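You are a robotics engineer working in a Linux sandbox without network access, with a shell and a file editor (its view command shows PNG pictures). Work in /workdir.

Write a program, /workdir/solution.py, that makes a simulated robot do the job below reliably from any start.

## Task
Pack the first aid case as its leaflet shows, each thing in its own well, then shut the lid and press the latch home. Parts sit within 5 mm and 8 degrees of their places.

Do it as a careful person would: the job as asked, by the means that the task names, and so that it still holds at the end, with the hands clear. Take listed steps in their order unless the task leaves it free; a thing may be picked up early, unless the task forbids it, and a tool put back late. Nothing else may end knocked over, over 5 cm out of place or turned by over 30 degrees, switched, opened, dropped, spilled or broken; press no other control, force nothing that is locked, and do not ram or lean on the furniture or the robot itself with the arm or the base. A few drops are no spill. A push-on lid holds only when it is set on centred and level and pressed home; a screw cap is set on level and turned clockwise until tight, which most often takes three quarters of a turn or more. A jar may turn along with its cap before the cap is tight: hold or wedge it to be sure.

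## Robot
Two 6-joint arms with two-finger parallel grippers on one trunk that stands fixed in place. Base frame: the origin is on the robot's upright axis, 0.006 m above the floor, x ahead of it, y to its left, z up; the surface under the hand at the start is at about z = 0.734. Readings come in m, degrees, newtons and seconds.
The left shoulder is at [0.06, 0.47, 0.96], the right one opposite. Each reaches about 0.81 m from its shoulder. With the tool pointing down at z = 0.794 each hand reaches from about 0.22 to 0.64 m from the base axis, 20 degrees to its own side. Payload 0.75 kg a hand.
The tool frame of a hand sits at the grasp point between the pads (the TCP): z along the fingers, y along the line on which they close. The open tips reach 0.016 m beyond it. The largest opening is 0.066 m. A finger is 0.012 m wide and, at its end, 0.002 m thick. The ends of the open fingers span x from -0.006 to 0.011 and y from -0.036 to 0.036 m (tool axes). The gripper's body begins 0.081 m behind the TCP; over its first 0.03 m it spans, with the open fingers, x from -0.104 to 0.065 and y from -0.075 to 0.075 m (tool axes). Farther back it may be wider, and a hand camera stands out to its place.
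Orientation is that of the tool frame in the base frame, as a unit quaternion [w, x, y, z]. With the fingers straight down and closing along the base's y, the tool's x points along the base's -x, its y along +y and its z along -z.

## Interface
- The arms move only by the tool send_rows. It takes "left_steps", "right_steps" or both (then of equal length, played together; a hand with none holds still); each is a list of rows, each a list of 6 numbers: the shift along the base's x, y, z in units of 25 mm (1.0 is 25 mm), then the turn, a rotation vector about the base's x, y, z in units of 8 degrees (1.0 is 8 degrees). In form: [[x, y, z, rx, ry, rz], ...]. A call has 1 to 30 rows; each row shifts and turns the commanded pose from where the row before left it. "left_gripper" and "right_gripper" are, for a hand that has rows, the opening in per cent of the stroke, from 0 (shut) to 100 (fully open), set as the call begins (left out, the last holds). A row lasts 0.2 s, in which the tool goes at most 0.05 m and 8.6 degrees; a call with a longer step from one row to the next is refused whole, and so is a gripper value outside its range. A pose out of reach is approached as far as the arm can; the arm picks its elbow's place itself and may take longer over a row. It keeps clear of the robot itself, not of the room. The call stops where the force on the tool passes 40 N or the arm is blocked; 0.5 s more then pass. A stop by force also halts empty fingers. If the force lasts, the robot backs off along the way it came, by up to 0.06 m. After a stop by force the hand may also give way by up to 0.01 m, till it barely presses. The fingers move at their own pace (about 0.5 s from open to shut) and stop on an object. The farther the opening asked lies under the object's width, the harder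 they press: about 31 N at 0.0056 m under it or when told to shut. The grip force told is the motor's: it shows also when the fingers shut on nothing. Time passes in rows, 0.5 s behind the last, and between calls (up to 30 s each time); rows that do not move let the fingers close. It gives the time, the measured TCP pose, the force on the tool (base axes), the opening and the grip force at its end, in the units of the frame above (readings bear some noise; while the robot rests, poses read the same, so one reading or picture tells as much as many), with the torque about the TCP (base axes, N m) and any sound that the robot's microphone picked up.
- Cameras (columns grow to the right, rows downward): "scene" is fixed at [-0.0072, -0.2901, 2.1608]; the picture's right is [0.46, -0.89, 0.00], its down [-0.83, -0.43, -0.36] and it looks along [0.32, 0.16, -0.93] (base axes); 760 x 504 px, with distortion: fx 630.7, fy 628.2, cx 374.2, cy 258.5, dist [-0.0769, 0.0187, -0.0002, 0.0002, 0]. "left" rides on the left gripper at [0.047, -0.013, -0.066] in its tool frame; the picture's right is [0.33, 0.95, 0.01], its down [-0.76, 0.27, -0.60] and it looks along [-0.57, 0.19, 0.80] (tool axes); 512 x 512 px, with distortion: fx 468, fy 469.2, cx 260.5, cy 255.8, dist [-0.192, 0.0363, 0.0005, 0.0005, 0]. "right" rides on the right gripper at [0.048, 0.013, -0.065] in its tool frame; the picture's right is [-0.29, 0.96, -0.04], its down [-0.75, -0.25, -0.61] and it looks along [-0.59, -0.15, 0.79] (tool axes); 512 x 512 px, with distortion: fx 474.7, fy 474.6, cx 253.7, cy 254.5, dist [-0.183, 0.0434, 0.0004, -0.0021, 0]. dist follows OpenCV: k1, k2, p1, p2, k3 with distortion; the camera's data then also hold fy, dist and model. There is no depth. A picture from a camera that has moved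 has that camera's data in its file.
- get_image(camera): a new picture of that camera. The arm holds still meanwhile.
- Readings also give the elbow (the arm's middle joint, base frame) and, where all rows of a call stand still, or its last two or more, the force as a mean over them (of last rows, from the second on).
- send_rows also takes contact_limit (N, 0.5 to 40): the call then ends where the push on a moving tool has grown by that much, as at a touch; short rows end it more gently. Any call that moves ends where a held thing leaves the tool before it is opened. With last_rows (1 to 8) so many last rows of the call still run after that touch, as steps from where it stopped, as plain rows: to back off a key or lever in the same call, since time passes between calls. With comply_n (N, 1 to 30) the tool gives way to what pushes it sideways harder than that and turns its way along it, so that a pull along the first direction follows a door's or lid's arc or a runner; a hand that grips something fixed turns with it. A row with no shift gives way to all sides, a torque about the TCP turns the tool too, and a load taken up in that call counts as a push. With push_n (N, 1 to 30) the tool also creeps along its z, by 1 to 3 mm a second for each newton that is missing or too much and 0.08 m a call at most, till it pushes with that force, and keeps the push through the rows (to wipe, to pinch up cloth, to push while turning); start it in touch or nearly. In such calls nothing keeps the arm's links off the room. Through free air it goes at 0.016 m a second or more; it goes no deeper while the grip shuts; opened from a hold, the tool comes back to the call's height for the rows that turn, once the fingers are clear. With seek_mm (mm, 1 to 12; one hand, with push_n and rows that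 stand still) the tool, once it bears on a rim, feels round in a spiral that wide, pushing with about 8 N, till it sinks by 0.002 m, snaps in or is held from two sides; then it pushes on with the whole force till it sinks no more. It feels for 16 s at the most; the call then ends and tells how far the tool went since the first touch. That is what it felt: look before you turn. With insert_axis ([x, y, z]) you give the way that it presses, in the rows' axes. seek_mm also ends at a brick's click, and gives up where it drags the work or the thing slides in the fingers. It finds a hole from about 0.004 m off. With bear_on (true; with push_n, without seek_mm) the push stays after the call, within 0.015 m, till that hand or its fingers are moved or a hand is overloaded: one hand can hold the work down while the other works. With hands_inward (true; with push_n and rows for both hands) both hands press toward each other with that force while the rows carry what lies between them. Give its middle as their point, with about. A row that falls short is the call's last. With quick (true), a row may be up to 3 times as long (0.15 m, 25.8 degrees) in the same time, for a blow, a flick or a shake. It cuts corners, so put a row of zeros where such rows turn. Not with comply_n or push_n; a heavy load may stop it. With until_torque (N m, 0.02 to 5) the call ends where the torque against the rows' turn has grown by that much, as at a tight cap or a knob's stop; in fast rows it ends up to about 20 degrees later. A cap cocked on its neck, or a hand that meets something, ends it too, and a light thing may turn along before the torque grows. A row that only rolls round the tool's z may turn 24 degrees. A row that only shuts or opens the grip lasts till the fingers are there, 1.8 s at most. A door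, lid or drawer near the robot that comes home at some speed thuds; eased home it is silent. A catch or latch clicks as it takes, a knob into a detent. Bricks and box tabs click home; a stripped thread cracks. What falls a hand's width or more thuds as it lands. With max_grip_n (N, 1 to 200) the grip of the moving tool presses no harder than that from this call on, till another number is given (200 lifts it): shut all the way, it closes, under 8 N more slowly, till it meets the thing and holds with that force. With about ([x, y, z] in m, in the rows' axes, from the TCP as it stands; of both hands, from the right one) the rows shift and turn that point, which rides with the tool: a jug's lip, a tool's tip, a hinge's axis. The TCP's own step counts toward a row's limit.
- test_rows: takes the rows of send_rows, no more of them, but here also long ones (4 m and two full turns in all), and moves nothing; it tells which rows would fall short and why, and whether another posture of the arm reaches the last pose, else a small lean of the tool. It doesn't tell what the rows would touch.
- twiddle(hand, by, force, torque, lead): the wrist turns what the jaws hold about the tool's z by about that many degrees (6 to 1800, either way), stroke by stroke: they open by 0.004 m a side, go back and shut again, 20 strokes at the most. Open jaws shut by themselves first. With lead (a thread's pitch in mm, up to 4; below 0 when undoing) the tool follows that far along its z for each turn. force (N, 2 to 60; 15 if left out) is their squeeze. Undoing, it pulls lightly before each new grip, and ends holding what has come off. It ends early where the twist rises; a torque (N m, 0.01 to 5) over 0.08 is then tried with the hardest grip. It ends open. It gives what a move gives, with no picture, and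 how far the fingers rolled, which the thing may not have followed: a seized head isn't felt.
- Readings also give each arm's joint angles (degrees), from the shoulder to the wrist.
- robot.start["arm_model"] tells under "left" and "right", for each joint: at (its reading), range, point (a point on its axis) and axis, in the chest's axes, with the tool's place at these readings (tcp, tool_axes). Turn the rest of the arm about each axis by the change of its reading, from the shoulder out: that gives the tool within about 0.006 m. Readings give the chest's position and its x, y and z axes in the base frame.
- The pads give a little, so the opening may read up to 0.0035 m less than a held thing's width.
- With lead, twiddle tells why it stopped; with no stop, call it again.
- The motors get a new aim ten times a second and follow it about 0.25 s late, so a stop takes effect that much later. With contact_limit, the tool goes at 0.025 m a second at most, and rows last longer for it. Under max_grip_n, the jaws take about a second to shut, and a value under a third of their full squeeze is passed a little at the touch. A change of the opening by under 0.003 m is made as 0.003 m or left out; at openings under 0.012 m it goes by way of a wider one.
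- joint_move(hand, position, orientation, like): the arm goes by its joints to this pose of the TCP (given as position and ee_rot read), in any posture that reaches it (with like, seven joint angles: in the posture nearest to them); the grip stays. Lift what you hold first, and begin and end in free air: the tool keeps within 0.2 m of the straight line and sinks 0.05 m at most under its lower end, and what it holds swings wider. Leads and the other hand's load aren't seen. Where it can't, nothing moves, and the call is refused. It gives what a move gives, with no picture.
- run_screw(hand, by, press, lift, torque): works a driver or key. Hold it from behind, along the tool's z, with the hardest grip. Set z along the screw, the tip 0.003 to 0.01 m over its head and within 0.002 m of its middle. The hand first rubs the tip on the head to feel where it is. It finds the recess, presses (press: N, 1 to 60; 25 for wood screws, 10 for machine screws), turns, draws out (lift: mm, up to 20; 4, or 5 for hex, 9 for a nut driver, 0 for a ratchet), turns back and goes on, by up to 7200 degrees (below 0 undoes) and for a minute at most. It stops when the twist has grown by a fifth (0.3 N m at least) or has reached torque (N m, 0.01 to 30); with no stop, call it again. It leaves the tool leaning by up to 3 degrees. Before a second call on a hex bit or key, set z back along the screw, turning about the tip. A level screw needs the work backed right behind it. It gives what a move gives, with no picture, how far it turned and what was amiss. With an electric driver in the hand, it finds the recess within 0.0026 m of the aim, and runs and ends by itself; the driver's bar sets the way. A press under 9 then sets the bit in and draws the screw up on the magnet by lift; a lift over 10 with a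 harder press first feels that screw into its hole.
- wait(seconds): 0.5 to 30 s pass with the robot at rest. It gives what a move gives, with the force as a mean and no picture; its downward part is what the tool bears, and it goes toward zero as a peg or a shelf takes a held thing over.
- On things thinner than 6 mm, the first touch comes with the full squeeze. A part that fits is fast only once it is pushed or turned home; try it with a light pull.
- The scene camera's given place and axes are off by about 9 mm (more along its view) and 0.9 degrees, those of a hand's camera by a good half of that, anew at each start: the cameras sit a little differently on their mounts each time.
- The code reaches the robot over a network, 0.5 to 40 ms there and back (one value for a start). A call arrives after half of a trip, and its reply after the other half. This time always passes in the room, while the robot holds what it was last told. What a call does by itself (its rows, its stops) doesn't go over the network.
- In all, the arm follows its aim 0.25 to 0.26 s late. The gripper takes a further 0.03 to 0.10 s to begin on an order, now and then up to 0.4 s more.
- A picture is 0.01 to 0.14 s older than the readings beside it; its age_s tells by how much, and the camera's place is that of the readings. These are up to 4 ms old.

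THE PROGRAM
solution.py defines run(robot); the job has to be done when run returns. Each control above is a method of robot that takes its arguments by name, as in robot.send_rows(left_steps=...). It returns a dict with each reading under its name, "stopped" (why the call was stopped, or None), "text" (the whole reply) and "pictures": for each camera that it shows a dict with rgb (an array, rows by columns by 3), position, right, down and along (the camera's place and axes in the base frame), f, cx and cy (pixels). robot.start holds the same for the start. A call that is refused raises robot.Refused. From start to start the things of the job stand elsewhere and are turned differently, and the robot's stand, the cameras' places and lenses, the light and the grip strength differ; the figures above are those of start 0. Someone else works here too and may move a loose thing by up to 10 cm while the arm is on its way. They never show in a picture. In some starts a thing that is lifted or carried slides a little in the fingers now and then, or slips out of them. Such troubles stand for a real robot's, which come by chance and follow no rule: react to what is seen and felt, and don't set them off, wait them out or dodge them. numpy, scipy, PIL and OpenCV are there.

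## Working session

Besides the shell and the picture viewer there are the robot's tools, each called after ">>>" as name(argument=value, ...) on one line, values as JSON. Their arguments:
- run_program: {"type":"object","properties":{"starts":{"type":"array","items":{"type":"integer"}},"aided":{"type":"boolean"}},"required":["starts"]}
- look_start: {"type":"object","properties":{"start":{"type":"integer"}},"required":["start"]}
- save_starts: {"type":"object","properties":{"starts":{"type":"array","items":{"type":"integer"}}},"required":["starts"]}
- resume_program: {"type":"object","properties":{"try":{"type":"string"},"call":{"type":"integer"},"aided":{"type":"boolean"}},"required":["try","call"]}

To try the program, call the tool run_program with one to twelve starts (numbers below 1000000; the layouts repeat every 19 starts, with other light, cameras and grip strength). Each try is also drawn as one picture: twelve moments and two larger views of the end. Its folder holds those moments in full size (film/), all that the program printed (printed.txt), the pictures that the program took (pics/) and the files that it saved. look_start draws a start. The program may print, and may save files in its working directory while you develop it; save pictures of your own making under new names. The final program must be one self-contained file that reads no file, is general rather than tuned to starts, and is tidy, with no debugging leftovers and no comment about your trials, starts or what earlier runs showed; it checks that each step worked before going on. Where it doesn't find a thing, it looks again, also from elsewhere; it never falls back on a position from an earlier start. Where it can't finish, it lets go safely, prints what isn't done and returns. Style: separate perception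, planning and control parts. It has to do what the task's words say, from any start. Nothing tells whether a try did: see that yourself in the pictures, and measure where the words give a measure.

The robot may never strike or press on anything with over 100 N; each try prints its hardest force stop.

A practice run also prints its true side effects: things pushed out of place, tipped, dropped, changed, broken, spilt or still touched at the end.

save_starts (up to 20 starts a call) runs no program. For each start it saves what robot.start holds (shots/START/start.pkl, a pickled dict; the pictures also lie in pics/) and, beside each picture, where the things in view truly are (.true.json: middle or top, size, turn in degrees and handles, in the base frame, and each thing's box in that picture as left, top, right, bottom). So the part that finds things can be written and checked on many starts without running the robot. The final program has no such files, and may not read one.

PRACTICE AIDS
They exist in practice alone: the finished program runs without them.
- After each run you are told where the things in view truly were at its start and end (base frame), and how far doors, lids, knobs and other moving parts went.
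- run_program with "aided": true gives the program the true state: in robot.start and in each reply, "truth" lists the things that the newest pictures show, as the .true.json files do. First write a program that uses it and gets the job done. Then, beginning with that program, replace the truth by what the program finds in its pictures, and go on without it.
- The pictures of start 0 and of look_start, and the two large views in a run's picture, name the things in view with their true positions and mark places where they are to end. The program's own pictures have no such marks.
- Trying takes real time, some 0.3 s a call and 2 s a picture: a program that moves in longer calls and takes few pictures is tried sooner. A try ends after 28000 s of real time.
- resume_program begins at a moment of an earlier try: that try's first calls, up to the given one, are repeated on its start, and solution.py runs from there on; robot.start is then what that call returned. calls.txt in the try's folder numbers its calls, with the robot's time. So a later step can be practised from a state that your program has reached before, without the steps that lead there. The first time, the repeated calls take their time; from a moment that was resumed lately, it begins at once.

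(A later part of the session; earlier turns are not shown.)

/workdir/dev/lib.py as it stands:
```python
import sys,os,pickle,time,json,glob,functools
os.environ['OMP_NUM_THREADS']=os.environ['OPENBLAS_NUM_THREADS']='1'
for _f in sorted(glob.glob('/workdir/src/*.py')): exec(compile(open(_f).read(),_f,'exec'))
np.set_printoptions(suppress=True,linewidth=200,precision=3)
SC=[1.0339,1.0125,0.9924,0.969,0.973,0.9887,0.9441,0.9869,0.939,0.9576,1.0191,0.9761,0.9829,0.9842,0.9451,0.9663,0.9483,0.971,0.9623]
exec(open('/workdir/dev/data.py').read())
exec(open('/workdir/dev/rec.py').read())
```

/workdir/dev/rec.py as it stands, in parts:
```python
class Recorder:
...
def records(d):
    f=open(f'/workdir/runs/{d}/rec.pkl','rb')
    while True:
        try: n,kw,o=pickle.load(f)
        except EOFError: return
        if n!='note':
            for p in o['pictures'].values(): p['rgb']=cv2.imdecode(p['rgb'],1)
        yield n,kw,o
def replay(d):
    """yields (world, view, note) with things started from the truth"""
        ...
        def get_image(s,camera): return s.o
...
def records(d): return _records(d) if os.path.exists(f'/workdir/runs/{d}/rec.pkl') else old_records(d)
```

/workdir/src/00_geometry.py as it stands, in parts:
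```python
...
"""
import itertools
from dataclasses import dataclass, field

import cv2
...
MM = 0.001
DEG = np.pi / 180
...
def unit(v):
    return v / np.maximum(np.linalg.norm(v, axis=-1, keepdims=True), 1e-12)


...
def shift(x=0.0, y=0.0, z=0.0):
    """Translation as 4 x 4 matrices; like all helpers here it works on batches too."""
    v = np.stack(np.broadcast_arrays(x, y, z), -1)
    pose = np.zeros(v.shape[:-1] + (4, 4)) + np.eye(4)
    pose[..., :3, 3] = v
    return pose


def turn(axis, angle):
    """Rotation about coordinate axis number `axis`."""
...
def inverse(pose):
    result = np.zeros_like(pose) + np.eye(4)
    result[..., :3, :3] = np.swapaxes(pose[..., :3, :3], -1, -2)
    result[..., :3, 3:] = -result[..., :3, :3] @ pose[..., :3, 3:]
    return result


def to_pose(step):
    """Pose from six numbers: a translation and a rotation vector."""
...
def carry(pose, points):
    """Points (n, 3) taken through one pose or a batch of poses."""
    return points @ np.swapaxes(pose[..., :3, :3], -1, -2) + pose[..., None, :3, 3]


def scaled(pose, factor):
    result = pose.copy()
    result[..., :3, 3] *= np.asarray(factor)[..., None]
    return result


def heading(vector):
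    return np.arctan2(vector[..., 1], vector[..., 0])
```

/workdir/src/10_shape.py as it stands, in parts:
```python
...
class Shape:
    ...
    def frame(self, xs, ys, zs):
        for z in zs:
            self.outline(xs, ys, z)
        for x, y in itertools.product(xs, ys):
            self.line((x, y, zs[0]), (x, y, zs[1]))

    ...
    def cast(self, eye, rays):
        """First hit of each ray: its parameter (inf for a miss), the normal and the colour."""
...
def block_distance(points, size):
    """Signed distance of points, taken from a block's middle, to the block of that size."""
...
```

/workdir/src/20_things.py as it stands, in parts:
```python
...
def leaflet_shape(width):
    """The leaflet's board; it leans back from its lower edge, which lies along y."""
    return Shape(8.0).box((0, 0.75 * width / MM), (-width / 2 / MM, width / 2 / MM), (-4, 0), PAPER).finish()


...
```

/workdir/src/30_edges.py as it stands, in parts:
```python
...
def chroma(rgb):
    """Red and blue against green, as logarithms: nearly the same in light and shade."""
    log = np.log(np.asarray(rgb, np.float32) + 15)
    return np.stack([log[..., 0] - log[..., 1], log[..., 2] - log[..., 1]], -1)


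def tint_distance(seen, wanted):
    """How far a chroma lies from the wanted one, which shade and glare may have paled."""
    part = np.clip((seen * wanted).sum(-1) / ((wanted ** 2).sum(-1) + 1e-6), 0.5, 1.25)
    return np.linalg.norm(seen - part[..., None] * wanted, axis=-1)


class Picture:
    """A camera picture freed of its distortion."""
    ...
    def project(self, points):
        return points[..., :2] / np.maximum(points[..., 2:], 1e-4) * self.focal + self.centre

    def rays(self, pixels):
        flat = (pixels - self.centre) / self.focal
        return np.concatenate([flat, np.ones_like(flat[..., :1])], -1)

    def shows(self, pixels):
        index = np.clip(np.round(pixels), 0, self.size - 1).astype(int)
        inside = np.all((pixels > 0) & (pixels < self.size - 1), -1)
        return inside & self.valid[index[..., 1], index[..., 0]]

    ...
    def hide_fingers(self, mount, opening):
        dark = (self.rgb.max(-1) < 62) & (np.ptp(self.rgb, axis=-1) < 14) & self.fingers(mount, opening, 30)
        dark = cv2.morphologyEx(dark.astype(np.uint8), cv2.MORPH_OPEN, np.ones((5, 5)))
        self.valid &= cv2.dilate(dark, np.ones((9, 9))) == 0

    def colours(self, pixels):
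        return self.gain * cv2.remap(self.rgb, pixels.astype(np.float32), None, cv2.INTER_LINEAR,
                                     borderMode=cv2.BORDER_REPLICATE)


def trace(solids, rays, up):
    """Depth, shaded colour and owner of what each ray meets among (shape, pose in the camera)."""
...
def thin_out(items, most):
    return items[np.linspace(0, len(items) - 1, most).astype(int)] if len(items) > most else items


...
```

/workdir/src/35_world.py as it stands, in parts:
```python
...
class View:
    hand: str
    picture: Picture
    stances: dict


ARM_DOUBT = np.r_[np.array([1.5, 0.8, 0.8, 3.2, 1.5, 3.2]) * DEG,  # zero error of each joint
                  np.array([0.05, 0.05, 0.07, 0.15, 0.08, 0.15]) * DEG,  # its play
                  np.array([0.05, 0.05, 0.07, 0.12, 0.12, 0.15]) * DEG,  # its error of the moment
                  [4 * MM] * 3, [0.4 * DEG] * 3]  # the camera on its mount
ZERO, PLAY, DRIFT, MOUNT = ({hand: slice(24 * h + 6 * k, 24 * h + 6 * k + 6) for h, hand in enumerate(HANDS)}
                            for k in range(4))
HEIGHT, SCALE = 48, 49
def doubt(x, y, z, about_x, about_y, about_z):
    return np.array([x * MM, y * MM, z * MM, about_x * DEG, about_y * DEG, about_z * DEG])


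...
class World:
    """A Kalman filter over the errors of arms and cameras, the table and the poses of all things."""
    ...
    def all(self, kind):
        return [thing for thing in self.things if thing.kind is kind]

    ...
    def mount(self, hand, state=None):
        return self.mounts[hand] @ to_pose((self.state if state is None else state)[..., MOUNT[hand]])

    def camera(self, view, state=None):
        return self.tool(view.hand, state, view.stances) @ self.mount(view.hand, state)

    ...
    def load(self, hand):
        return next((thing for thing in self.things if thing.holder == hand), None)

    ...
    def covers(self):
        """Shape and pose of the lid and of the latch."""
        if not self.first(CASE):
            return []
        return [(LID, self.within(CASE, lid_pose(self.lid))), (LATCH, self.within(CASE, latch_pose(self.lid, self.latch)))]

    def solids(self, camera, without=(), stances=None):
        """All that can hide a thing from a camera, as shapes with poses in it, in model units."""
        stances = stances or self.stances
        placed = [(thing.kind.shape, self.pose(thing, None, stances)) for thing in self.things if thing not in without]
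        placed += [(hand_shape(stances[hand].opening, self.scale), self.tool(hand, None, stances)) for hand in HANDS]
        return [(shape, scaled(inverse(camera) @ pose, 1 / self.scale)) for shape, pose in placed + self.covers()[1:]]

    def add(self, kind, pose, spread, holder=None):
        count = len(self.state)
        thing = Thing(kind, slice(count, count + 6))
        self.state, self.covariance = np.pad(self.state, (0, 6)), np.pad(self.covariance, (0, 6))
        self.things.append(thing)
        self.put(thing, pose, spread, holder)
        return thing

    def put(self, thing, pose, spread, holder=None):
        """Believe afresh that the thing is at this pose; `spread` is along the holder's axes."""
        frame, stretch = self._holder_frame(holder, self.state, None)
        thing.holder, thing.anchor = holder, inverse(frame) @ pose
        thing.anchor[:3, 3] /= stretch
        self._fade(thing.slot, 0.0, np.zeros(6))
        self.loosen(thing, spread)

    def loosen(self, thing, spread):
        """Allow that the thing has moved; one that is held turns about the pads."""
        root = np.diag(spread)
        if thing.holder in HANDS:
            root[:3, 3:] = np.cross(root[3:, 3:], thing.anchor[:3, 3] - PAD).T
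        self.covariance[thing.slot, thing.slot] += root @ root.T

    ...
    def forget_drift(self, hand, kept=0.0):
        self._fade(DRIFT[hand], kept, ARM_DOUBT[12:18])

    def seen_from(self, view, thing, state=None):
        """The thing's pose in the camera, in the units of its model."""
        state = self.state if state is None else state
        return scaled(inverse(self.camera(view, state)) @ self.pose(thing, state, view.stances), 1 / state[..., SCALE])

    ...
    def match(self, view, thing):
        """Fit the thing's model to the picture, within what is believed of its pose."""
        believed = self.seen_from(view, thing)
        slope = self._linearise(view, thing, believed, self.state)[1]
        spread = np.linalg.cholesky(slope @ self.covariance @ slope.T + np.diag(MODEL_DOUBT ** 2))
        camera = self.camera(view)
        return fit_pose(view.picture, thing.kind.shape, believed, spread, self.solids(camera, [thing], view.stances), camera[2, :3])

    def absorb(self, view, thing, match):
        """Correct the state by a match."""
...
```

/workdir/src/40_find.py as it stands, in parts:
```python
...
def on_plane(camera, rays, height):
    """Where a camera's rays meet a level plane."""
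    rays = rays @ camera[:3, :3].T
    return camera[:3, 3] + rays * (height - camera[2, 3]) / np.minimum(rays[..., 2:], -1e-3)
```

```bash
cd /workdir && cat >> dev/rec.py <<'EOF'
def calibrated(d):
    """world (with truth things) and views of a run, calibrated; cached"""
    V=[]
    for w,v,o in replay(d): V.append(v); v.picture._smooth=None
    f=f'/workdir/tmp/cal_{d}.pkl'
    if not os.path.exists(f):
        for rep in range(2):
            for v in V:
                for h in HANDS: w.forget_drift(h)
                for t in w.things:
                    if t.kind in(CASE,TRAY) or rep:
                        m=w.match(v,t)
                        if m and m.score>.4 and m.count>(300,80)[rep]: w.absorb(v,t,m)
                v.picture._smooth=None
        for h in HANDS: w.forget_drift(h)
        pickle.dump((w.state,w.covariance),open(f,'wb'))
    w.state,w.covariance=pickle.load(open(f,'rb')); return w,V
SURVEYS=[d[14:] for d in sorted(glob.glob('/workdir/runs/006_*'))]
EOF
cat > tmp/a.py <<'EOF'
exec(open('dev/lib.py').read())
names={tuple(v):k for k,v in dict(TABLE=TABLE,WHITE=WHITE,GREY=GREY,LILAC=LILAC,BEIGE=BEIGE,YELLOW=YELLOW,PURPLE=PURPLE,BLUE=BLUE,BROWN=BROWN,RED=RED,GREEN=GREEN,BLACK=BLACK,SKY=(150,190,225)).items()}
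D={}
for d in SURVEYS:
    w,V=calibrated(d)
    for v in V:
        p=v.picture; g=np.mgrid[30:530:3,30:530:3].transpose(1,2,0)[...,::-1]; px=g.reshape(-1,2); C=w.camera(v); rays=p.rays(px)
        sol=w.solids(C,(),v.stances)+[(LID,scaled(inverse(C)@w.covers()[0][1],1/w.scale))]; lab=[t.kind.name for t in w.things]+['hand','hand','latch','lid']
        dep,col,own=trace(sol,rays,C[2,:3]); cls=np.zeros(len(px),int); keys=[('table','TABLE',1)]
        for k in np.unique(own[own>=0]):
            i=np.flatnonzero(own==k); sh,T=sol[k]; t,n,c=sh.cast(inverse(T)[:3,3],rays[i]@T[:3,:3]); up=(n@(C[2,:3]@T[:3,:3]))>.5
            for key in set(zip(map(tuple,c.astype(int)),up)):
                keys.append((lab[k],names.get(key[0]),int(key[1]))); cls[i[np.all(c==key[0],1)&(up==key[1])]]=len(keys)-1
        im=cls.reshape(g.shape[:2]).astype(np.uint8); pure=(cv2.erode(im,np.ones((2,2)))==cv2.dilate(im,np.ones((2,2)))).ravel()&p.shows(px)
        rgb=p.colours(g-1.5).reshape(-1,3); sp=on_plane(C,rays,w.table); tab=pure&(cls==0)&(abs(sp[:,0]-.4)<.12)&(abs(sp[:,1]+.1)<.42); p._smooth=None
        if tab.sum()<500: continue
        f=np.c_[chroma(rgb),np.log(rgb.max(1)+15)-np.median(np.log(rgb[tab].max(1)+15))]
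        for k,key in enumerate(keys):
            m=tab if k==0 else pure&(cls==k)
            if m.sum()>2: D.setdefault(key,[]).append(thin_out(f[m],60))
for k in sorted(D,key=lambda k:(str(k[1]),k[0],k[2])):
    x=np.vstack(D[k]); q=np.percentile(x,[10,50,90],axis=0).T
    if len(x)>150: print(f'{k[1]:7}{k[0][:18]:19}{k[2]} n={len(x):5}',' | '.join(' '.join(f'{a:5.2f}' for a in r) for r in q), chroma([c for c in names if names[c]==k[1]][0]).round(2))
pickle.dump(D,open('tmp/colours.pkl','wb'))
EOF
time python3 tmp/a.py
```

```text
BEIGE  first aid case     0 n= 2698  0.07  0.13  0.19 | -0.29 -0.22 -0.15 | -1.01 -0.79 -0.48 [ 0.12 -0.24]
BEIGE  long crepe bandage 0 n= 1006  0.03  0.10  0.14 | -0.26 -0.19 -0.11 | -0.82 -0.37 -0.06 [ 0.12 -0.24]
BEIGE  long crepe bandage 1 n= 7825  0.09  0.13  0.19 | -0.23 -0.16 -0.06 |  0.13  0.31  0.46 [ 0.12 -0.24]
BEIGE  short crepe bandag 0 n=  170  0.03  0.08  0.11 | -0.27 -0.20 -0.14 | -0.78 -0.36 -0.07 [ 0.12 -0.24]
BEIGE  short crepe bandag 1 n= 1121  0.06  0.11  0.17 | -0.23 -0.16 -0.07 |  0.15  0.34  0.56 [ 0.12 -0.24]
BLACK  hand               0 n= 3319 -0.11 -0.03  0.05 | -0.12 -0.06  0.05 | -0.93 -0.10  0.23 [0. 0.]
BLACK  hand               1 n= 1064 -0.09 -0.01  0.04 | -0.09 -0.04  0.01 | -1.23 -0.72  0.07 [0. 0.]
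BLUE   first aid case     0 n= 1873 -0.40 -0.28 -0.15 |  0.00  0.10  0.23 | -0.99 -0.79 -0.53 [-0.34  0.21]
BROWN  first aid case     0 n= 2094  0.15  0.26  0.39 | -0.44 -0.29 -0.17 | -1.35 -1.02 -0.70 [ 0.45 -0.74]
BROWN  small antiseptic b 0 n= 1070  0.11  0.32  0.46 | -0.52 -0.32 -0.19 | -1.05 -0.69 -0.39 [ 0.45 -0.74]
BROWN  small antiseptic b 1 n=  412  0.37  0.47  0.54 | -0.71 -0.46 -0.24 | -0.70 -0.45 -0.22 [ 0.45 -0.74]
GREEN  latch              0 n= 1976 -0.92 -0.56 -0.18 | -0.54 -0.34 -0.17 | -0.97 -0.53  0.01 [-1.01 -0.5 ]
GREY   first aid case     0 n=  436 -0.04 -0.01  0.03 | -0.06 -0.00  0.05 | -1.02 -0.70 -0.28 [0. 0.]
GREY   plaster tape reel  0 n= 1494 -0.06 -0.00  0.67 | -0.17 -0.10 -0.06 | -1.21 -0.69 -0.41 [0. 0.]
GREY   red balm pot       0 n=  364 -0.07 -0.02  0.06 | -0.14 -0.08 -0.04 | -0.54 -0.33 -0.12 [0. 0.]
GREY   small antiseptic b 0 n= 1280 -0.08 -0.02  0.02 | -0.13 -0.08 -0.03 | -0.63 -0.31 -0.08 [0. 0.]
GREY   small saline bottl 0 n= 1733 -0.07 -0.02  0.02 | -0.15 -0.09 -0.01 | -0.58 -0.28  0.05 [0. 0.]
LILAC  lift out tray      0 n= 2778 -0.10 -0.02  0.02 | -0.05  0.05  0.12 | -0.55 -0.24  0.04 [0.01 0.06]
LILAC  lift out tray      1 n= 3635 -0.02  0.01  0.05 | -0.01  0.03  0.11 |  0.02  0.30  0.48 [0.01 0.06]
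PURPLE first aid case     0 n=  398  0.08  0.16  0.28 |  0.13  0.33  0.53 | -1.27 -1.02 -0.62 [0.34 0.58]
PURPLE purple lozenge car 0 n= 1469 -0.05  0.02  0.13 |  0.04  0.17  0.36 | -0.95 -0.69 -0.43 [0.34 0.58]
PURPLE purple lozenge car 1 n= 2144  0.12  0.28  0.43 |  0.21  0.54  0.73 | -0.17 -0.00  0.30 [0.34 0.58]
RED    first aid case     0 n=  206  0.22  0.56  0.81 | -0.21 -0.05  0.06 | -1.23 -0.94 -0.47 [ 1.   -0.19]
RED    plaster tape reel  1 n= 2282  0.42  0.79  1.11 | -0.29 -0.06  0.13 | -0.07  0.12  0.29 [ 1.   -0.19]
RED    red balm pot       1 n= 2012  0.45  0.80  0.96 | -0.24 -0.02  0.18 |  0.12  0.20  0.44 [ 1.   -0.19]
SKY    small saline bottl 0 n= 1459 -0.25 -0.19 -0.15 | -0.04  0.04  0.13 | -0.68 -0.29  0.07 [-0.22  0.16]
SKY    small saline bottl 1 n=  502 -0.21 -0.17 -0.15 |  0.03  0.08  0.16 | -0.32 -0.01  0.26 [-0.22  0.16]
TABLE  table              1 n= 6600 -0.11 -0.09 -0.07 | -0.11 -0.09 -0.08 | -0.15 -0.00  0.08 [-0.09 -0.09]
WHITE  first aid case     0 n= 4650 -0.02  0.01  0.04 | -0.03 -0.00  0.06 | -0.35 -0.02  0.13 [0. 0.]
WHITE  first aid case     1 n= 3816 -0.00  0.03  0.06 | -0.04 -0.00  0.07 |  0.30  0.37  0.44 [0. 0.]
WHITE  lid                0 n= 4231 -0.08 -0.03  0.04 | -0.10 -0.06 -0.01 | -0.25 -0.01  0.17 [0. 0.]
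WHITE  lid                1 n= 2995 -0.05 -0.00  0.06 | -0.09 -0.04  0.03 | -0.14  0.11  0.30 [0. 0.]
WHITE  long crepe bandage 0 n=  232 -0.04  0.00  0.04 | -0.12 -0.08 -0.01 | -0.46 -0.18  0.03 [0. 0.]
WHITE  long crepe bandage 1 n= 4014  0.00  0.03  0.07 | -0.08 -0.04  0.04 |  0.18  0.35  0.51 [0. 0.]
WHITE  short crepe bandag 1 n= 1320 -0.02  0.02  0.07 | -0.09 -0.04  0.04 |  0.20  0.37  0.60 [0. 0.]
WHITE  small antiseptic b 0 n=  191 -0.03 -0.00  0.06 | -0.06 -0.00  0.05 | -0.61 -0.33 -0.10 [0. 0.]
WHITE  small antiseptic b 1 n= 1238 -0.02  0.02  0.07 | -0.02  0.00  0.10 |  0.24  0.41  0.56 [0. 0.]
WHITE  small saline bottl 0 n=  232 -0.08 -0.03  0.00 | -0.06 -0.02  0.06 | -0.57 -0.22  0.04 [0. 0.]
WHITE  small saline bottl 1 n= 1357 -0.01  0.01  0.07 | -0.03  0.02  0.09 |  0.21  0.37  0.55 [0. 0.]
WHITE  white dressing car 0 n= 1494 -0.11 -0.08 -0.02 | -0.11 -0.06 -0.00 | -0.65 -0.37 -0.02 [0. 0.]
WHITE  white dressing car 1 n= 2680 -0.05  0.01  0.05 | -0.04 -0.00  0.06 |  0.11  0.32  0.64 [0. 0.]
YELLOW first aid case     0 n= 2100  0.06  0.14  0.23 | -0.91 -0.65 -0.39 | -1.04 -0.70 -0.45 [ 0.12 -1.17]
YELLOW yellow plaster car 0 n= 2129  0.00  0.07  0.15 | -0.99 -0.64 -0.36 | -0.63 -0.40 -0.18 [ 0.12 -1.17]
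YELLOW yellow plaster car 1 n= 2247  0.07  0.15  0.21 | -1.57 -1.04 -0.34 |  0.17  0.40  0.55 [ 0.12 -1.17]
real	1m27.743s
user	1m26.412s
sys	0m1.794s
```

```bash
cd /workdir && cat > src/40_find.py <<'EOF'
PALETTE = chroma([TABLE, WHITE, BEIGE, YELLOW, PURPLE, BLUE, BROWN, RED, GREEN])
IS_TABLE, IS_WHITE, IS_GREEN = 0, 1, 8


def palette_odds(tints):
    misses = tint_distance(tints[..., None, :], PALETTE) / (0.035 + 0.17 * np.linalg.norm(PALETTE, axis=1))
    misses[..., IS_TABLE] = np.linalg.norm(tints - PALETTE[IS_TABLE], axis=-1) / 0.045
    misses[..., IS_WHITE] = np.linalg.norm(tints - [0.01, 0.0], axis=-1) / 0.055
    return np.exp(-0.5 * misses ** 2)


def classify(picture):
    """For every second pixel, how surely it shows each colour of the palette (0 to 255)."""
    rgb, valid = picture.gain * cv2.blur(picture.raw, (3, 3))[::2, ::2], picture.valid[::2, ::2]
    light = np.log(rgb.max(-1) + 15)
    light -= np.percentile(light[valid], 60) if valid.any() else 0
    tints = chroma(rgb)
    odds = np.maximum(palette_odds(tints), 0.7 * palette_odds(tints - np.clip(-light, 0, 0.6)[..., None] * PALETTE[IS_TABLE]))
    odds[..., IS_WHITE] *= np.clip(light + 1, 0, 1) ** 2
    return (255 * valid[..., None] * odds / (odds.sum(-1, keepdims=True) + 0.02)).astype(np.uint8)


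def on_plane(camera, rays, height):
    """Where a camera's rays meet a level plane."""
    rays = rays @ camera[:3, :3].T
    return camera[:3, 3] + rays * (height - camera[2, 3]) / np.minimum(rays[..., 2:], -1e-3)


def climb(score, guesses, vary, rounds, random, families=1):
    """Improves the best guesses by ever smaller random changes; gives them with their scores."""
    for size in np.geomspace(1, 0.12, rounds):
        brood = np.concatenate([guesses[None], vary(guesses, size * random.normal(size=(400 // families, len(guesses), 6)))])
        scores = score(brood.reshape((-1,) + guesses.shape[1:])).reshape(brood.shape[:2])
        guesses = brood[scores.argmax(0), np.arange(len(guesses))]
    return guesses, scores.max(0)


class Pattern:
    """Points on a shape with their colours, and points just around it that should lack them."""

    def __init__(self, kind, random):
        shape, rows = kind.shape, []
        for way in unit(random.normal(size=(150, 3)) + 2.5 * Z * (kind in (CASE, TRAY))):
            eye = shape.middle + way
            rays = shape.middle + random.uniform(-1, 1, (30, 3)) * shape.half - eye
            depth, normal, colour = shape.cast(eye, rays)
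            rows.append(np.c_[eye + depth[:, None] * rays, normal, colour][np.isfinite(depth)])
        rows = np.vstack(rows)
        colours = palette_odds(chroma(rows[:, 6:])).argmax(1)
        share = np.bincount(colours)[colours] ** -0.7
        picks = random.choice(len(rows), 200 if kind is CASE else 90, False, share / share.sum())
        self.points, self.normals, self.colours = rows[picks, :3], rows[picks, 3:6], colours[picks]
        ways = unit(random.normal(size=(600, 3)))
        height = shape.skin[:500] @ ways.T
        outermost = (height > height.max(0) - 1.5 * MM) * random.uniform(size=height.shape)
        picks = np.flatnonzero(outermost.any(1))[:90]
        self.ways = ways[outermost[picks].argmax(1)]
        self.halo = shape.skin[picks] + 5 * MM * self.ways

    def score(self, view, camera, poses, scale):
        """How well a picture bears out each of the poses."""
        poses = scaled(inverse(camera) @ poses, 1 / scale).astype(np.float32)
        towards = unit(inverse(poses)[:, :3, 3])
        u, v = view.cells(carry(poses, self.points.astype(np.float32)))
        facing = np.maximum(towards @ self.normals.T, 0)
        inside = (facing * view.classes[v, u, self.colours]).sum(1) / (facing.sum(1) + 1e-9)
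        u, v = view.cells(carry(poses, self.halo.astype(np.float32)))
        grazing = np.exp(-(towards @ self.ways.T / 0.3) ** 2)
        outside = sum(view.classes[v, u, colour] for colour in set(self.colours))
        return (inside - 0.6 * (grazing * outside).sum(1) / (grazing.sum(1) + 1e-9)) / 255


class Eyes:
    """Takes pictures with the hands' cameras and checks in them what the world believes."""

    def __init__(self, robot, world):
        self.robot, self.world = robot, world
        self.tints = {hand: np.zeros((100, 100)) for hand in HANDS}
        self.gains = {hand: np.ones(3, np.float32) for hand in HANDS}

    def take(self, hand):
        world = self.world
        picture = Picture(self.robot.get_image(camera=hand)["pictures"][hand])
        picture.hide_fingers(world.mount(hand), world.stances[hand].opening)
        picture.gain = self.gains[hand]
        view = View(hand, picture, world.stances)
        if world.camera(view)[2, 3] > world.table + 0.33:
            self._balance(view)
        view.classes = classify(picture)
        return view

    def _balance(self, view):
        """Set the camera's colour gains so that the commonest tint on the table is the table's."""
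        picture, camera = view.picture, self.world.camera(view)
        pixels = np.argwhere(picture.valid[::8, ::8])[:, ::-1] * 8
        spots = on_plane(camera, picture.rays(pixels), self.world.table)
        bare = trace(self.world.solids(camera), picture.rays(pixels), Z)[2] < 0
        u, v = pixels[bare & (np.abs(spots[:, 0] - 0.43) < 0.17) & (np.abs(spots[:, 1] + 0.1) < 0.45)].T
        self.tints[view.hand] += np.histogram2d(*chroma(cv2.blur(picture.rgb, (7, 7))[v, u]).T, 100, [(-0.6, 0.4)] * 2)[0]
        counts = cv2.GaussianBlur(self.tints[view.hand], (0, 0), 2.5)
        if counts.sum() > 300:
            tint = np.array(np.unravel_index(counts.argmax(), counts.shape)) / 100 - 0.595
            self.gains[view.hand][[0, 2]] = np.exp(1.1 * (chroma(TABLE) - tint))

    def likeness(self, view, thing, pose):
        """The share of a thing, posed so in the camera, that is in view, and how well its colours agree."""
        shape, picture = thing.kind.shape, view.picture
        grid = np.mgrid[-0.9:1:0.3, -0.9:1:0.3, -0.9:1:0.3].reshape(3, -1).T
        points = carry(pose, shape.middle + grid * shape.half)
        rays = points / np.maximum(points[:, 2:], 1e-3)
        depth, _, colour = shape.cast(inverse(pose)[:3, 3], rays @ pose[:3, :3])
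        others = self.world.solids(self.world.camera(view), [thing], view.stances)
        seen = (depth < trace(others, rays, Z)[0]) & picture.shows(picture.project(points))
        u, v = view.cells(points[seen])
        agreement = view.classes[v, u, palette_odds(chroma(colour[seen])).argmax(1)] / 255
        return seen.sum() / max(np.isfinite(depth).sum(), 1), agreement.sum() / max(seen.sum(), 1)

    def examine(self, view, thing):
        """The match of a thing in a view, or None if too little of it is in sight."""
        if self.likeness(view, thing, self.world.seen_from(view, thing))[0] < 0.06:
            return None
        match = self.world.match(view, thing)
        if match is None or match.count < 25:
            return None
        match.share, match.colour = self.likeness(view, thing, match.pose)
        return match


class Finder:
    """Looks for the table, the leaflet and the things in views, without knowing where they are."""

    def __init__(self, world, eyes):
        self.world, self.eyes = world, eyes
        self.random = np.random.default_rng(0)
        self.patterns = {kind: Pattern(kind, self.random) for kind in [CASE] + [seat.kind for seat in SEATS]}

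    def _mean(self, views, points, colour):
        """How surely the views that show each point show that colour there, and how many do."""
        total, count = 0.0, 0
        for view in views:
            u, v = view.cells(carry(inverse(self.world.camera(view)), points))
            total, count = total + view.classes[v, u, colour] / 255, count + view.picture.valid[2 * v, 2 * u]
        return total / np.maximum(count, 1), count

    def desk(self, views):
        points = np.mgrid[0.1:1.1:0.011, -1:0.8:0.013, 0:1].reshape(3, -1).T + self.world.table * Z
        mean, count = self._mean(views, points, IS_TABLE)
        points, votes = points[count > 0].astype(np.float32), mean[count > 0] - 0.25

        def score(poses):
            return np.array([np.all(np.abs(carry(inverse(pose), points)[:, :2]) < DESK, 1) @ votes for pose in poses])

        self.world.desk = climb(score, shift(0.57, -0.12)[None], lambda poses, noise: poses @ to_pose(noise * doubt(30, 70, 0, 0, 0, 4)),
                                8, self.random, 4)[0][0]

    def leaflet(self, views):
        """Fits the board by its place, turn and width: it hides the table, which shows all round it."""
        world = self.world
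        along, up = np.linspace(-0.5, 0.5, 15), np.linspace(0, 0.35, 8)
        border = np.r_[np.c_[0 * along, along], np.c_[up, 0 * up + 0.5], np.c_[up, 0 * up - 0.5]]
        outward = np.repeat([(-1, 0), (0, 1), (0, -1)], (15, 8, 8), 0)
        rings = np.pad([border + k * outward for k in (-0.12, -0.05, -0.015, 0.015, 0.05, 0.12)], ((0, 0), (0, 0), (0, 1)))

        def pose(guesses):
            return shift(guesses[..., 0], guesses[..., 1], world.table + 4 * MM) @ turn(2, guesses[..., 2]) @ LEAFLET_LEAN

        def score(guesses):
            points = carry(pose(guesses), rings.reshape(-1, 3) * guesses[:, 3, None, None])
            mean, count = self._mean(views, points, IS_TABLE)
            return ((mean - 0.4) * (count > 0)) @ np.repeat([-1, 1], 3 * len(border)) - ((guesses[:, 3] - 0.42) / 0.03) ** 2

        guesses = self.random.uniform([0.45, -0.75, -0.4, 0.42], [0.85, 0.45, 0.4, 0.42], (2500, 4))
        guesses = guesses[np.argsort(-score(guesses))[:4]]
        guesses, scores = climb(score, guesses, lambda g, noise: g + noise[..., :4] * [0.015, 0.025, 0.08, 0.02], 8, self.random, 4)
        best = guesses[scores.argmax()]
        world.leaflet = leaflet_shape(best[3] + 0.012), pose(best)

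    def _use_up(self, views, placed):
        """Strike from the views the colours that these shapes, with their poses and scales, account for."""
        for view in views:
            camera = inverse(self.world.camera(view))
            for shape, pose, scale in placed:
                pose = scaled(camera @ pose, 1 / scale)
                u, v = view.cells(carry(pose, shape.skin))
                cells = np.mgrid[u.min():u.max():2, v.min():v.max():2].reshape(2, -1).T
                depth, _, colour = shape.cast(inverse(pose)[:3, 3], view.picture.rays(2 * cells) @ pose[:3, :3])
                (u, v), colour = cells[np.isfinite(depth)].T, colour[np.isfinite(depth)]
                used = np.zeros_like(view.classes)
                used[v, u, palette_odds(chroma(colour)).argmax(1)] = 1
                view.classes[cv2.dilate(used, np.ones((3, 3))) > 0] = 0

    def _candidates(self, kind, views, tumbled):
        """The most promising poses of a kind, by its colours alone."""
        world, pattern, random = self.world, self.patterns[kind], self.random
        cameras = [world.camera(view) for view in views]
        key = np.bincount(pattern.colours, np.where(pattern.colours == IS_WHITE, 0.01, 1 + 9 * (pattern.colours == 3))).argmax()
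        rests = scaled(np.array(kind.rests), world.scale)
        seeds = [np.zeros((0, 4, 4))]
        for view, camera in zip(views, cameras):
            cells = np.argwhere(view.classes[..., key] > 150)[:, ::-1]
            spots = carry(inverse(world.desk), on_plane(camera, view.picture.rays(2 * cells), world.table + 0.05))
            cells = cells[np.all(np.abs(spots[:, :2]) < DESK, 1)]
            if len(cells) < 12:
                continue
            count = 1500
            poses = turn(2, random.uniform(0, 2 * np.pi, count)) @ rests[random.integers(-len(rests), len(rests), count).clip(0)]
            poses[:, 2, 3] += world.table
            if tumbled:
                poses = shift(z=random.uniform(0, 0.1, count)) @ poses @ to_pose(random.normal(size=(count, 6)) * doubt(0, 0, 0, 20, 20, 20))
            marks = carry(poses, random.choice(pattern.points[pattern.colours == key], (count, 1)) * world.scale)[:, 0]
            poses[:, :3, 3] += on_plane(camera, view.picture.rays(2 * random.choice(cells, count)), marks[:, 2:]) - marks
            seeds.append(poses[np.argsort(-pattern.score(view, camera, poses, world.scale))[:100]])

        def score(poses):
            scores = [pattern.score(view, camera, poses, world.scale) for view, camera in zip(views, cameras)]
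            return np.sort(scores, 0)[-3:].mean(0)

        def vary(poses, noise):
            steps = noise * doubt(6, 6, 6 * tumbled, 15 * tumbled, 15 * tumbled, 15)
            return shift(*np.moveaxis(poses[:, :3, 3], -1, 0)) @ to_pose(steps) @ scaled(poses, 0)

        def distinct(poses, scores, most):
            chosen = []
            for pose in poses[np.argsort(-scores)[:(scores > 0.12).sum()]]:
                if len(chosen) < most and all(offset(kind, pose, other) > 0.02 for other in chosen):
                    chosen.append(pose)
            return np.array(chosen)

        seeds = np.concatenate(seeds)
        seeds = distinct(seeds, score(seeds), 14)
        return distinct(*climb(score, seeds, vary, 6 + 8 * tumbled, random, 12), 7) if len(seeds) else []

    def _try(self, kind, pose, views, spread):
        """How well the best views show the thing near this pose, and the pose that they give."""
        world, pattern = self.world, self.patterns[kind]
        with world.supposing():
            thing = world.add(kind, pose, spread)
            merits = [pattern.score(view, world.camera(view), pose[None], world.scale)[0] for view in views]
            best, marks = [views[k] for k in np.argsort(merits)[:-4:-1]], []
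            for view in best:
                world.forget_drift(view.hand)
                match = self.eyes.examine(view, thing)
                if match and match.score > 0.25 and match.share > 0.3:
                    world.absorb(view, thing, match)
                    marks.append(match.score * match.colour)
            return sum(sorted(marks)[-2:]) / min(len(views), 2), world.pose(thing)

    def things(self, kinds, views, spread, tumbled=False):
        """Adds to the world those of the kinds (one entry for each thing) that the views show."""
        world, wanted, found = self.world, list(kinds), []
        views = [View(view.hand, view.picture, view.stances, classify(view.picture)) for view in views]
        known = [(thing.kind.shape, world.pose(thing)) for thing in world.things] + world.covers()
        self._use_up(views, [(*pair, world.scale) for pair in known] + ([(*world.leaflet, 1)] if world.leaflet else []))
        trials = [(*self._try(kind, pose, views, spread), kind) for kind in dict.fromkeys(kinds)
                  for pose in self._candidates(kind, views, tumbled)]
        self.trials = trials
        for mark, pose, kind in sorted(trials, key=lambda trial: -trial[0]):
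            if mark > 0.2 and kind in wanted and not any(self._overlap(kind, pose, thing, tumbled) for thing in world.things):
                wanted.remove(kind)
                found.append(world.add(kind, pose, spread / 2))
        return found

    def _overlap(self, kind, pose, thing, tumbled):
        blocks = (CASE_BULK if thing.kind is CASE and not tumbled else thing.kind.shape).blocks
        core = kind.shape.middle + (kind.shape.skin[:100] - kind.shape.middle) * np.linspace(0, 0.7, 100)[:, None]
        points = carry(scaled(inverse(self.world.pose(thing)) @ pose, 1 / self.world.scale), core)
        return block_distance(points[:, None] - blocks[:, :3], blocks[:, 3:]).min() < -0.8 * MM


def offset(kind, a, b):
    """About how far a thing's outer parts move between two poses, apart from its symmetry."""
    return np.linalg.norm(a[:3, 3] - b[:3, 3]) + twist(kind, a, b) * kind.shape.reach


def twist(kind, a, b):
    """The angle between two poses of a thing, apart from its symmetry."""
    turns = (inverse(a) @ b @ kind.symmetry)[:, :3, :3]
    return np.arccos(np.clip((turns[:, 2, 2] if kind.round else (np.trace(turns, 0, 1, 2) - 1) / 2).max(), -1, 1))


EOF
python3 - <<'EOF'
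s=open('/workdir/src/35_world.py').read()
s=s.replace('''    stances: dict

''','''    stances: dict
    classes: np.ndarray = None

    def cells(self, points):
        """Column and row in `classes` of points in the camera's frame."""
        cells = np.clip(self.picture.project(points) / 2 + 0.5, 0, self.picture.size // 2 - 1).astype(int)
        return cells[..., 0], cells[..., 1]

''',1)
s=s.replace('''    def put(self, thing''','''    @contextmanager
    def supposing(self):
        """Whatever is added or learnt inside this block is forgotten after it."""
        before = self.state.copy(), self.covariance.copy(), list(self.things)
        yield
        self.state, self.covariance, self.things = before

    def put(self, thing''',1)
open('/workdir/src/35_world.py','w').write(s)
s=open('/workdir/src/00_geometry.py').read()
s=s.replace("import itertools\n","import itertools\nfrom contextlib import contextmanager\n")
open('/workdir/src/00_geometry.py','w').write(s)
EOF
cat > dev/t_find.py <<'EOF'
exec(open('/workdir/dev/lib.py').read())
for d in SURVEYS[int(sys.argv[1])::2]:
    w,V=calibrated(d); true=[(t.kind,w.pose(t)) for t in w.things]; tz=w.table
    st=next(records(d))[2]; w=World(st); E=Eyes(None,w); F=Finder(w,E); t0=time.time()
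    for v in V: v.classes=classify(v.picture)
    out=[]
    for v in V:
        with w.supposing():
            F.things([CASE],[v],doubt(10,10,.3,.1,.1,5)); b=max(F.trials,key=lambda t:t[0],default=None)
        out.append((b[0],offset(CASE,b[1],[p for k,p in true if k is CASE][0])) if b else (0,0))
    print(d,' '.join(f'{a:.2f}/{b*100:.0f}' for a,b in out),round(time.time()-t0)); t0=time.time()
    order=np.argsort([-o[0] for o in out]); c,=F.things([CASE],[V[order[0]]],doubt(10,10,.3,.1,.1,5)); w.loosen(c,doubt(40,40,0,0,0,6))
    for k in order:
        w.forget_drift(V[k].hand); m=E.examine(V[k],c)
        if m and m.score>.42 and m.share>.3: w.absorb(V[k],c,m)
    F.desk(V); F.leaflet(V); print('  desk',w.desk[:2,3],round(heading(w.desk[:3,0])/DEG,1),'leaf',w.leaflet[1][:2,3],round(heading(w.leaflet[1][:3,0])/DEG,1),w.leaflet[0].half[1].round(3)*2,round(time.time()-t0),'dz',round(w.table-tz,4),round(w.scale/SC[int(d[9:])%19],3)); t0=time.time()
    found=F.things([s.kind for s in SEATS],V,doubt(4,4,.4,.3,.3,6)); print('  found',len(found),round(time.time()-t0),[round(min(offset(t.kind,w.pose(t),p) for k,p in true if k is t.kind)*1e3) for t in found])
    good=[(k.name[:9],round(max([m for m,q,kk in F.trials if kk is k and offset(k,p,q)<.018],default=0)*100)) for k,p in true if k is not CASE]
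    bad=sorted([(round(m*100),kk.name[:9]) for m,q,kk in F.trials if min(offset(kk,p,q) for k,p in true if k is kk)>.018])[::-1][:5]
    print('  ',sorted(good,key=lambda g:g[1])[:5],'\n  ',bad,flush=True)
EOF
(python3 dev/t_find.py 0 > tmp/o1 2>&1 &  python3 dev/t_find.py 1 > tmp/o2 2>&1; wait); cat tmp/o1 tmp/o2
```

```text
006_start19 0.00/0 0.00/0 0.00/0 0.00/0 0.00/0 0.00/0 0.00/0 0.00/0 0.00/0 0.00/0 0.00/0 0.00/0 0.00/0 0.00/0 3
Traceback (most recent call last):
  File "/workdir/dev/t_find.py", line 12, in <module>
    order=np.argsort([-o[0] for o in out]); c,=F.things([CASE],[V[order[0]]],doubt(10,10,.3,.1,.1,5)); w.loosen(c,doubt(40,40,0,0,0,6))
                                            ^^
ValueError: not enough values to unpack (expected 1, got 0)
006_start21 0.00/0 0.00/0 0.00/0 0.00/0 0.00/0 0.00/0 0.00/0 0.00/0 0.00/0 0.00/0 0.00/0 0.00/0 0.00/0 0.00/0 3
Traceback (most recent call last):
  File "/workdir/dev/t_find.py", line 12, in <module>
    order=np.argsort([-o[0] for o in out]); c,=F.things([CASE],[V[order[0]]],doubt(10,10,.3,.1,.1,5)); w.loosen(c,doubt(40,40,0,0,0,6))
                                            ^^
ValueError: not enough values to unpack (expected 1, got 0)
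```

```bash
cd /workdir && cat > tmp/a.py <<'EOF'
exec(open('/workdir/dev/lib.py').read())
out=[]; PAL=np.array([(40,90,40),WHITE,BEIGE,YELLOW,PURPLE,BLUE,BROWN,RED,(0,255,0)])
for d in SURVEYS[:8:2]:
    w,V=calibrated(d); E=Eyes(None,w); F=Finder(w,E)
    S=np.array([[F.patterns[t.kind].score(v,w.camera(v),w.pose(t)[None],w.scale)[0] for v in V] for t in w.things])
    print([(t.kind.name[:7],round(float(np.sort(s)[-3:].mean()),2)) for t,s in zip(w.things,S)])
    v=V[S.sum(0).argmax()]; out.append(np.vstack([cv2.resize(x,(440,440)) for x in (v.picture.raw,(v.classes/255@PAL).astype(np.uint8))])[...,::-1])
print({k.name:np.bincount(p.colours) for k,p in F.patterns.items()})
cv2.imwrite('tmp/v.png',np.hstack(out))
EOF
python3 tmp/a.py
```

```text
[('first a', 0.05), ('white d', 0.3), ('purple ', 0.7), ('yellow ', 0.67), ('small s', 0.42), ('small a', 0.15), ('red bal', 0.44), ('long cr', 0.35), ('long cr', 0.37), ('long cr', 0.39), ('lift ou', 0.19), ('short c', 0.38), ('plaster', 0.53), ('plaster', 0.7)]
[('first a', 0.11), ('white d', 0.36), ('purple ', 0.67), ('yellow ', 0.75), ('small s', 0.26), ('small a', 0.22), ('red bal', 0.49), ('long cr', 0.28), ('long cr', 0.27), ('long cr', 0.28), ('lift ou', 0.48), ('short c', 0.28), ('plaster', 0.72), ('plaster', 0.66)]
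[('first a', 0.05), ('white d', 0.43), ('purple ', 0.81), ('yellow ', 0.31), ('small s', 0.42), ('small a', 0.2), ('red bal', 0.61), ('long cr', 0.37), ('long cr', 0.37), ('long cr', 0.38), ('lift ou', 0.32), ('short c', 0.22), ('plaster', 0.62), ('plaster', 0.61)]
[('first a', 0.07), ('white d', 0.2), ('purple ', 0.54), ('yellow ', 0.67), ('small s', 0.34), ('small a', 0.05), ('red bal', 0.28), ('long cr', 0.35), ('long cr', 0.29), ('long cr', 0.3), ('lift ou', 0.38), ('short c', 0.25), ('plaster', 0.68), ('plaster', 0.43)]
{'first aid case': array([ 0, 56, 35, 21, 17, 19, 27, 25]), 'white dressing carton': array([ 0, 90]), 'purple lozenge carton': array([ 0,  0,  0,  0, 90]), 'red balm pot': array([ 0, 43,  0,  0,  0,  0,  0, 47]), 'yellow plaster carton': array([ 0,  0,  0, 90]), 'long crepe bandage': array([ 0, 38, 52]), 'small saline bottle': array([ 0, 46,  0,  0,  0, 44]), 'small antiseptic bottle': array([ 0, 43,  0,  0,  0,  0, 47]), 'lift out tray': array([ 0, 90]), 'short crepe bandage': array([ 0, 47, 43]), 'plaster tape reel': array([ 0, 43,  0,  0,  0,  0,  0, 47])}
```

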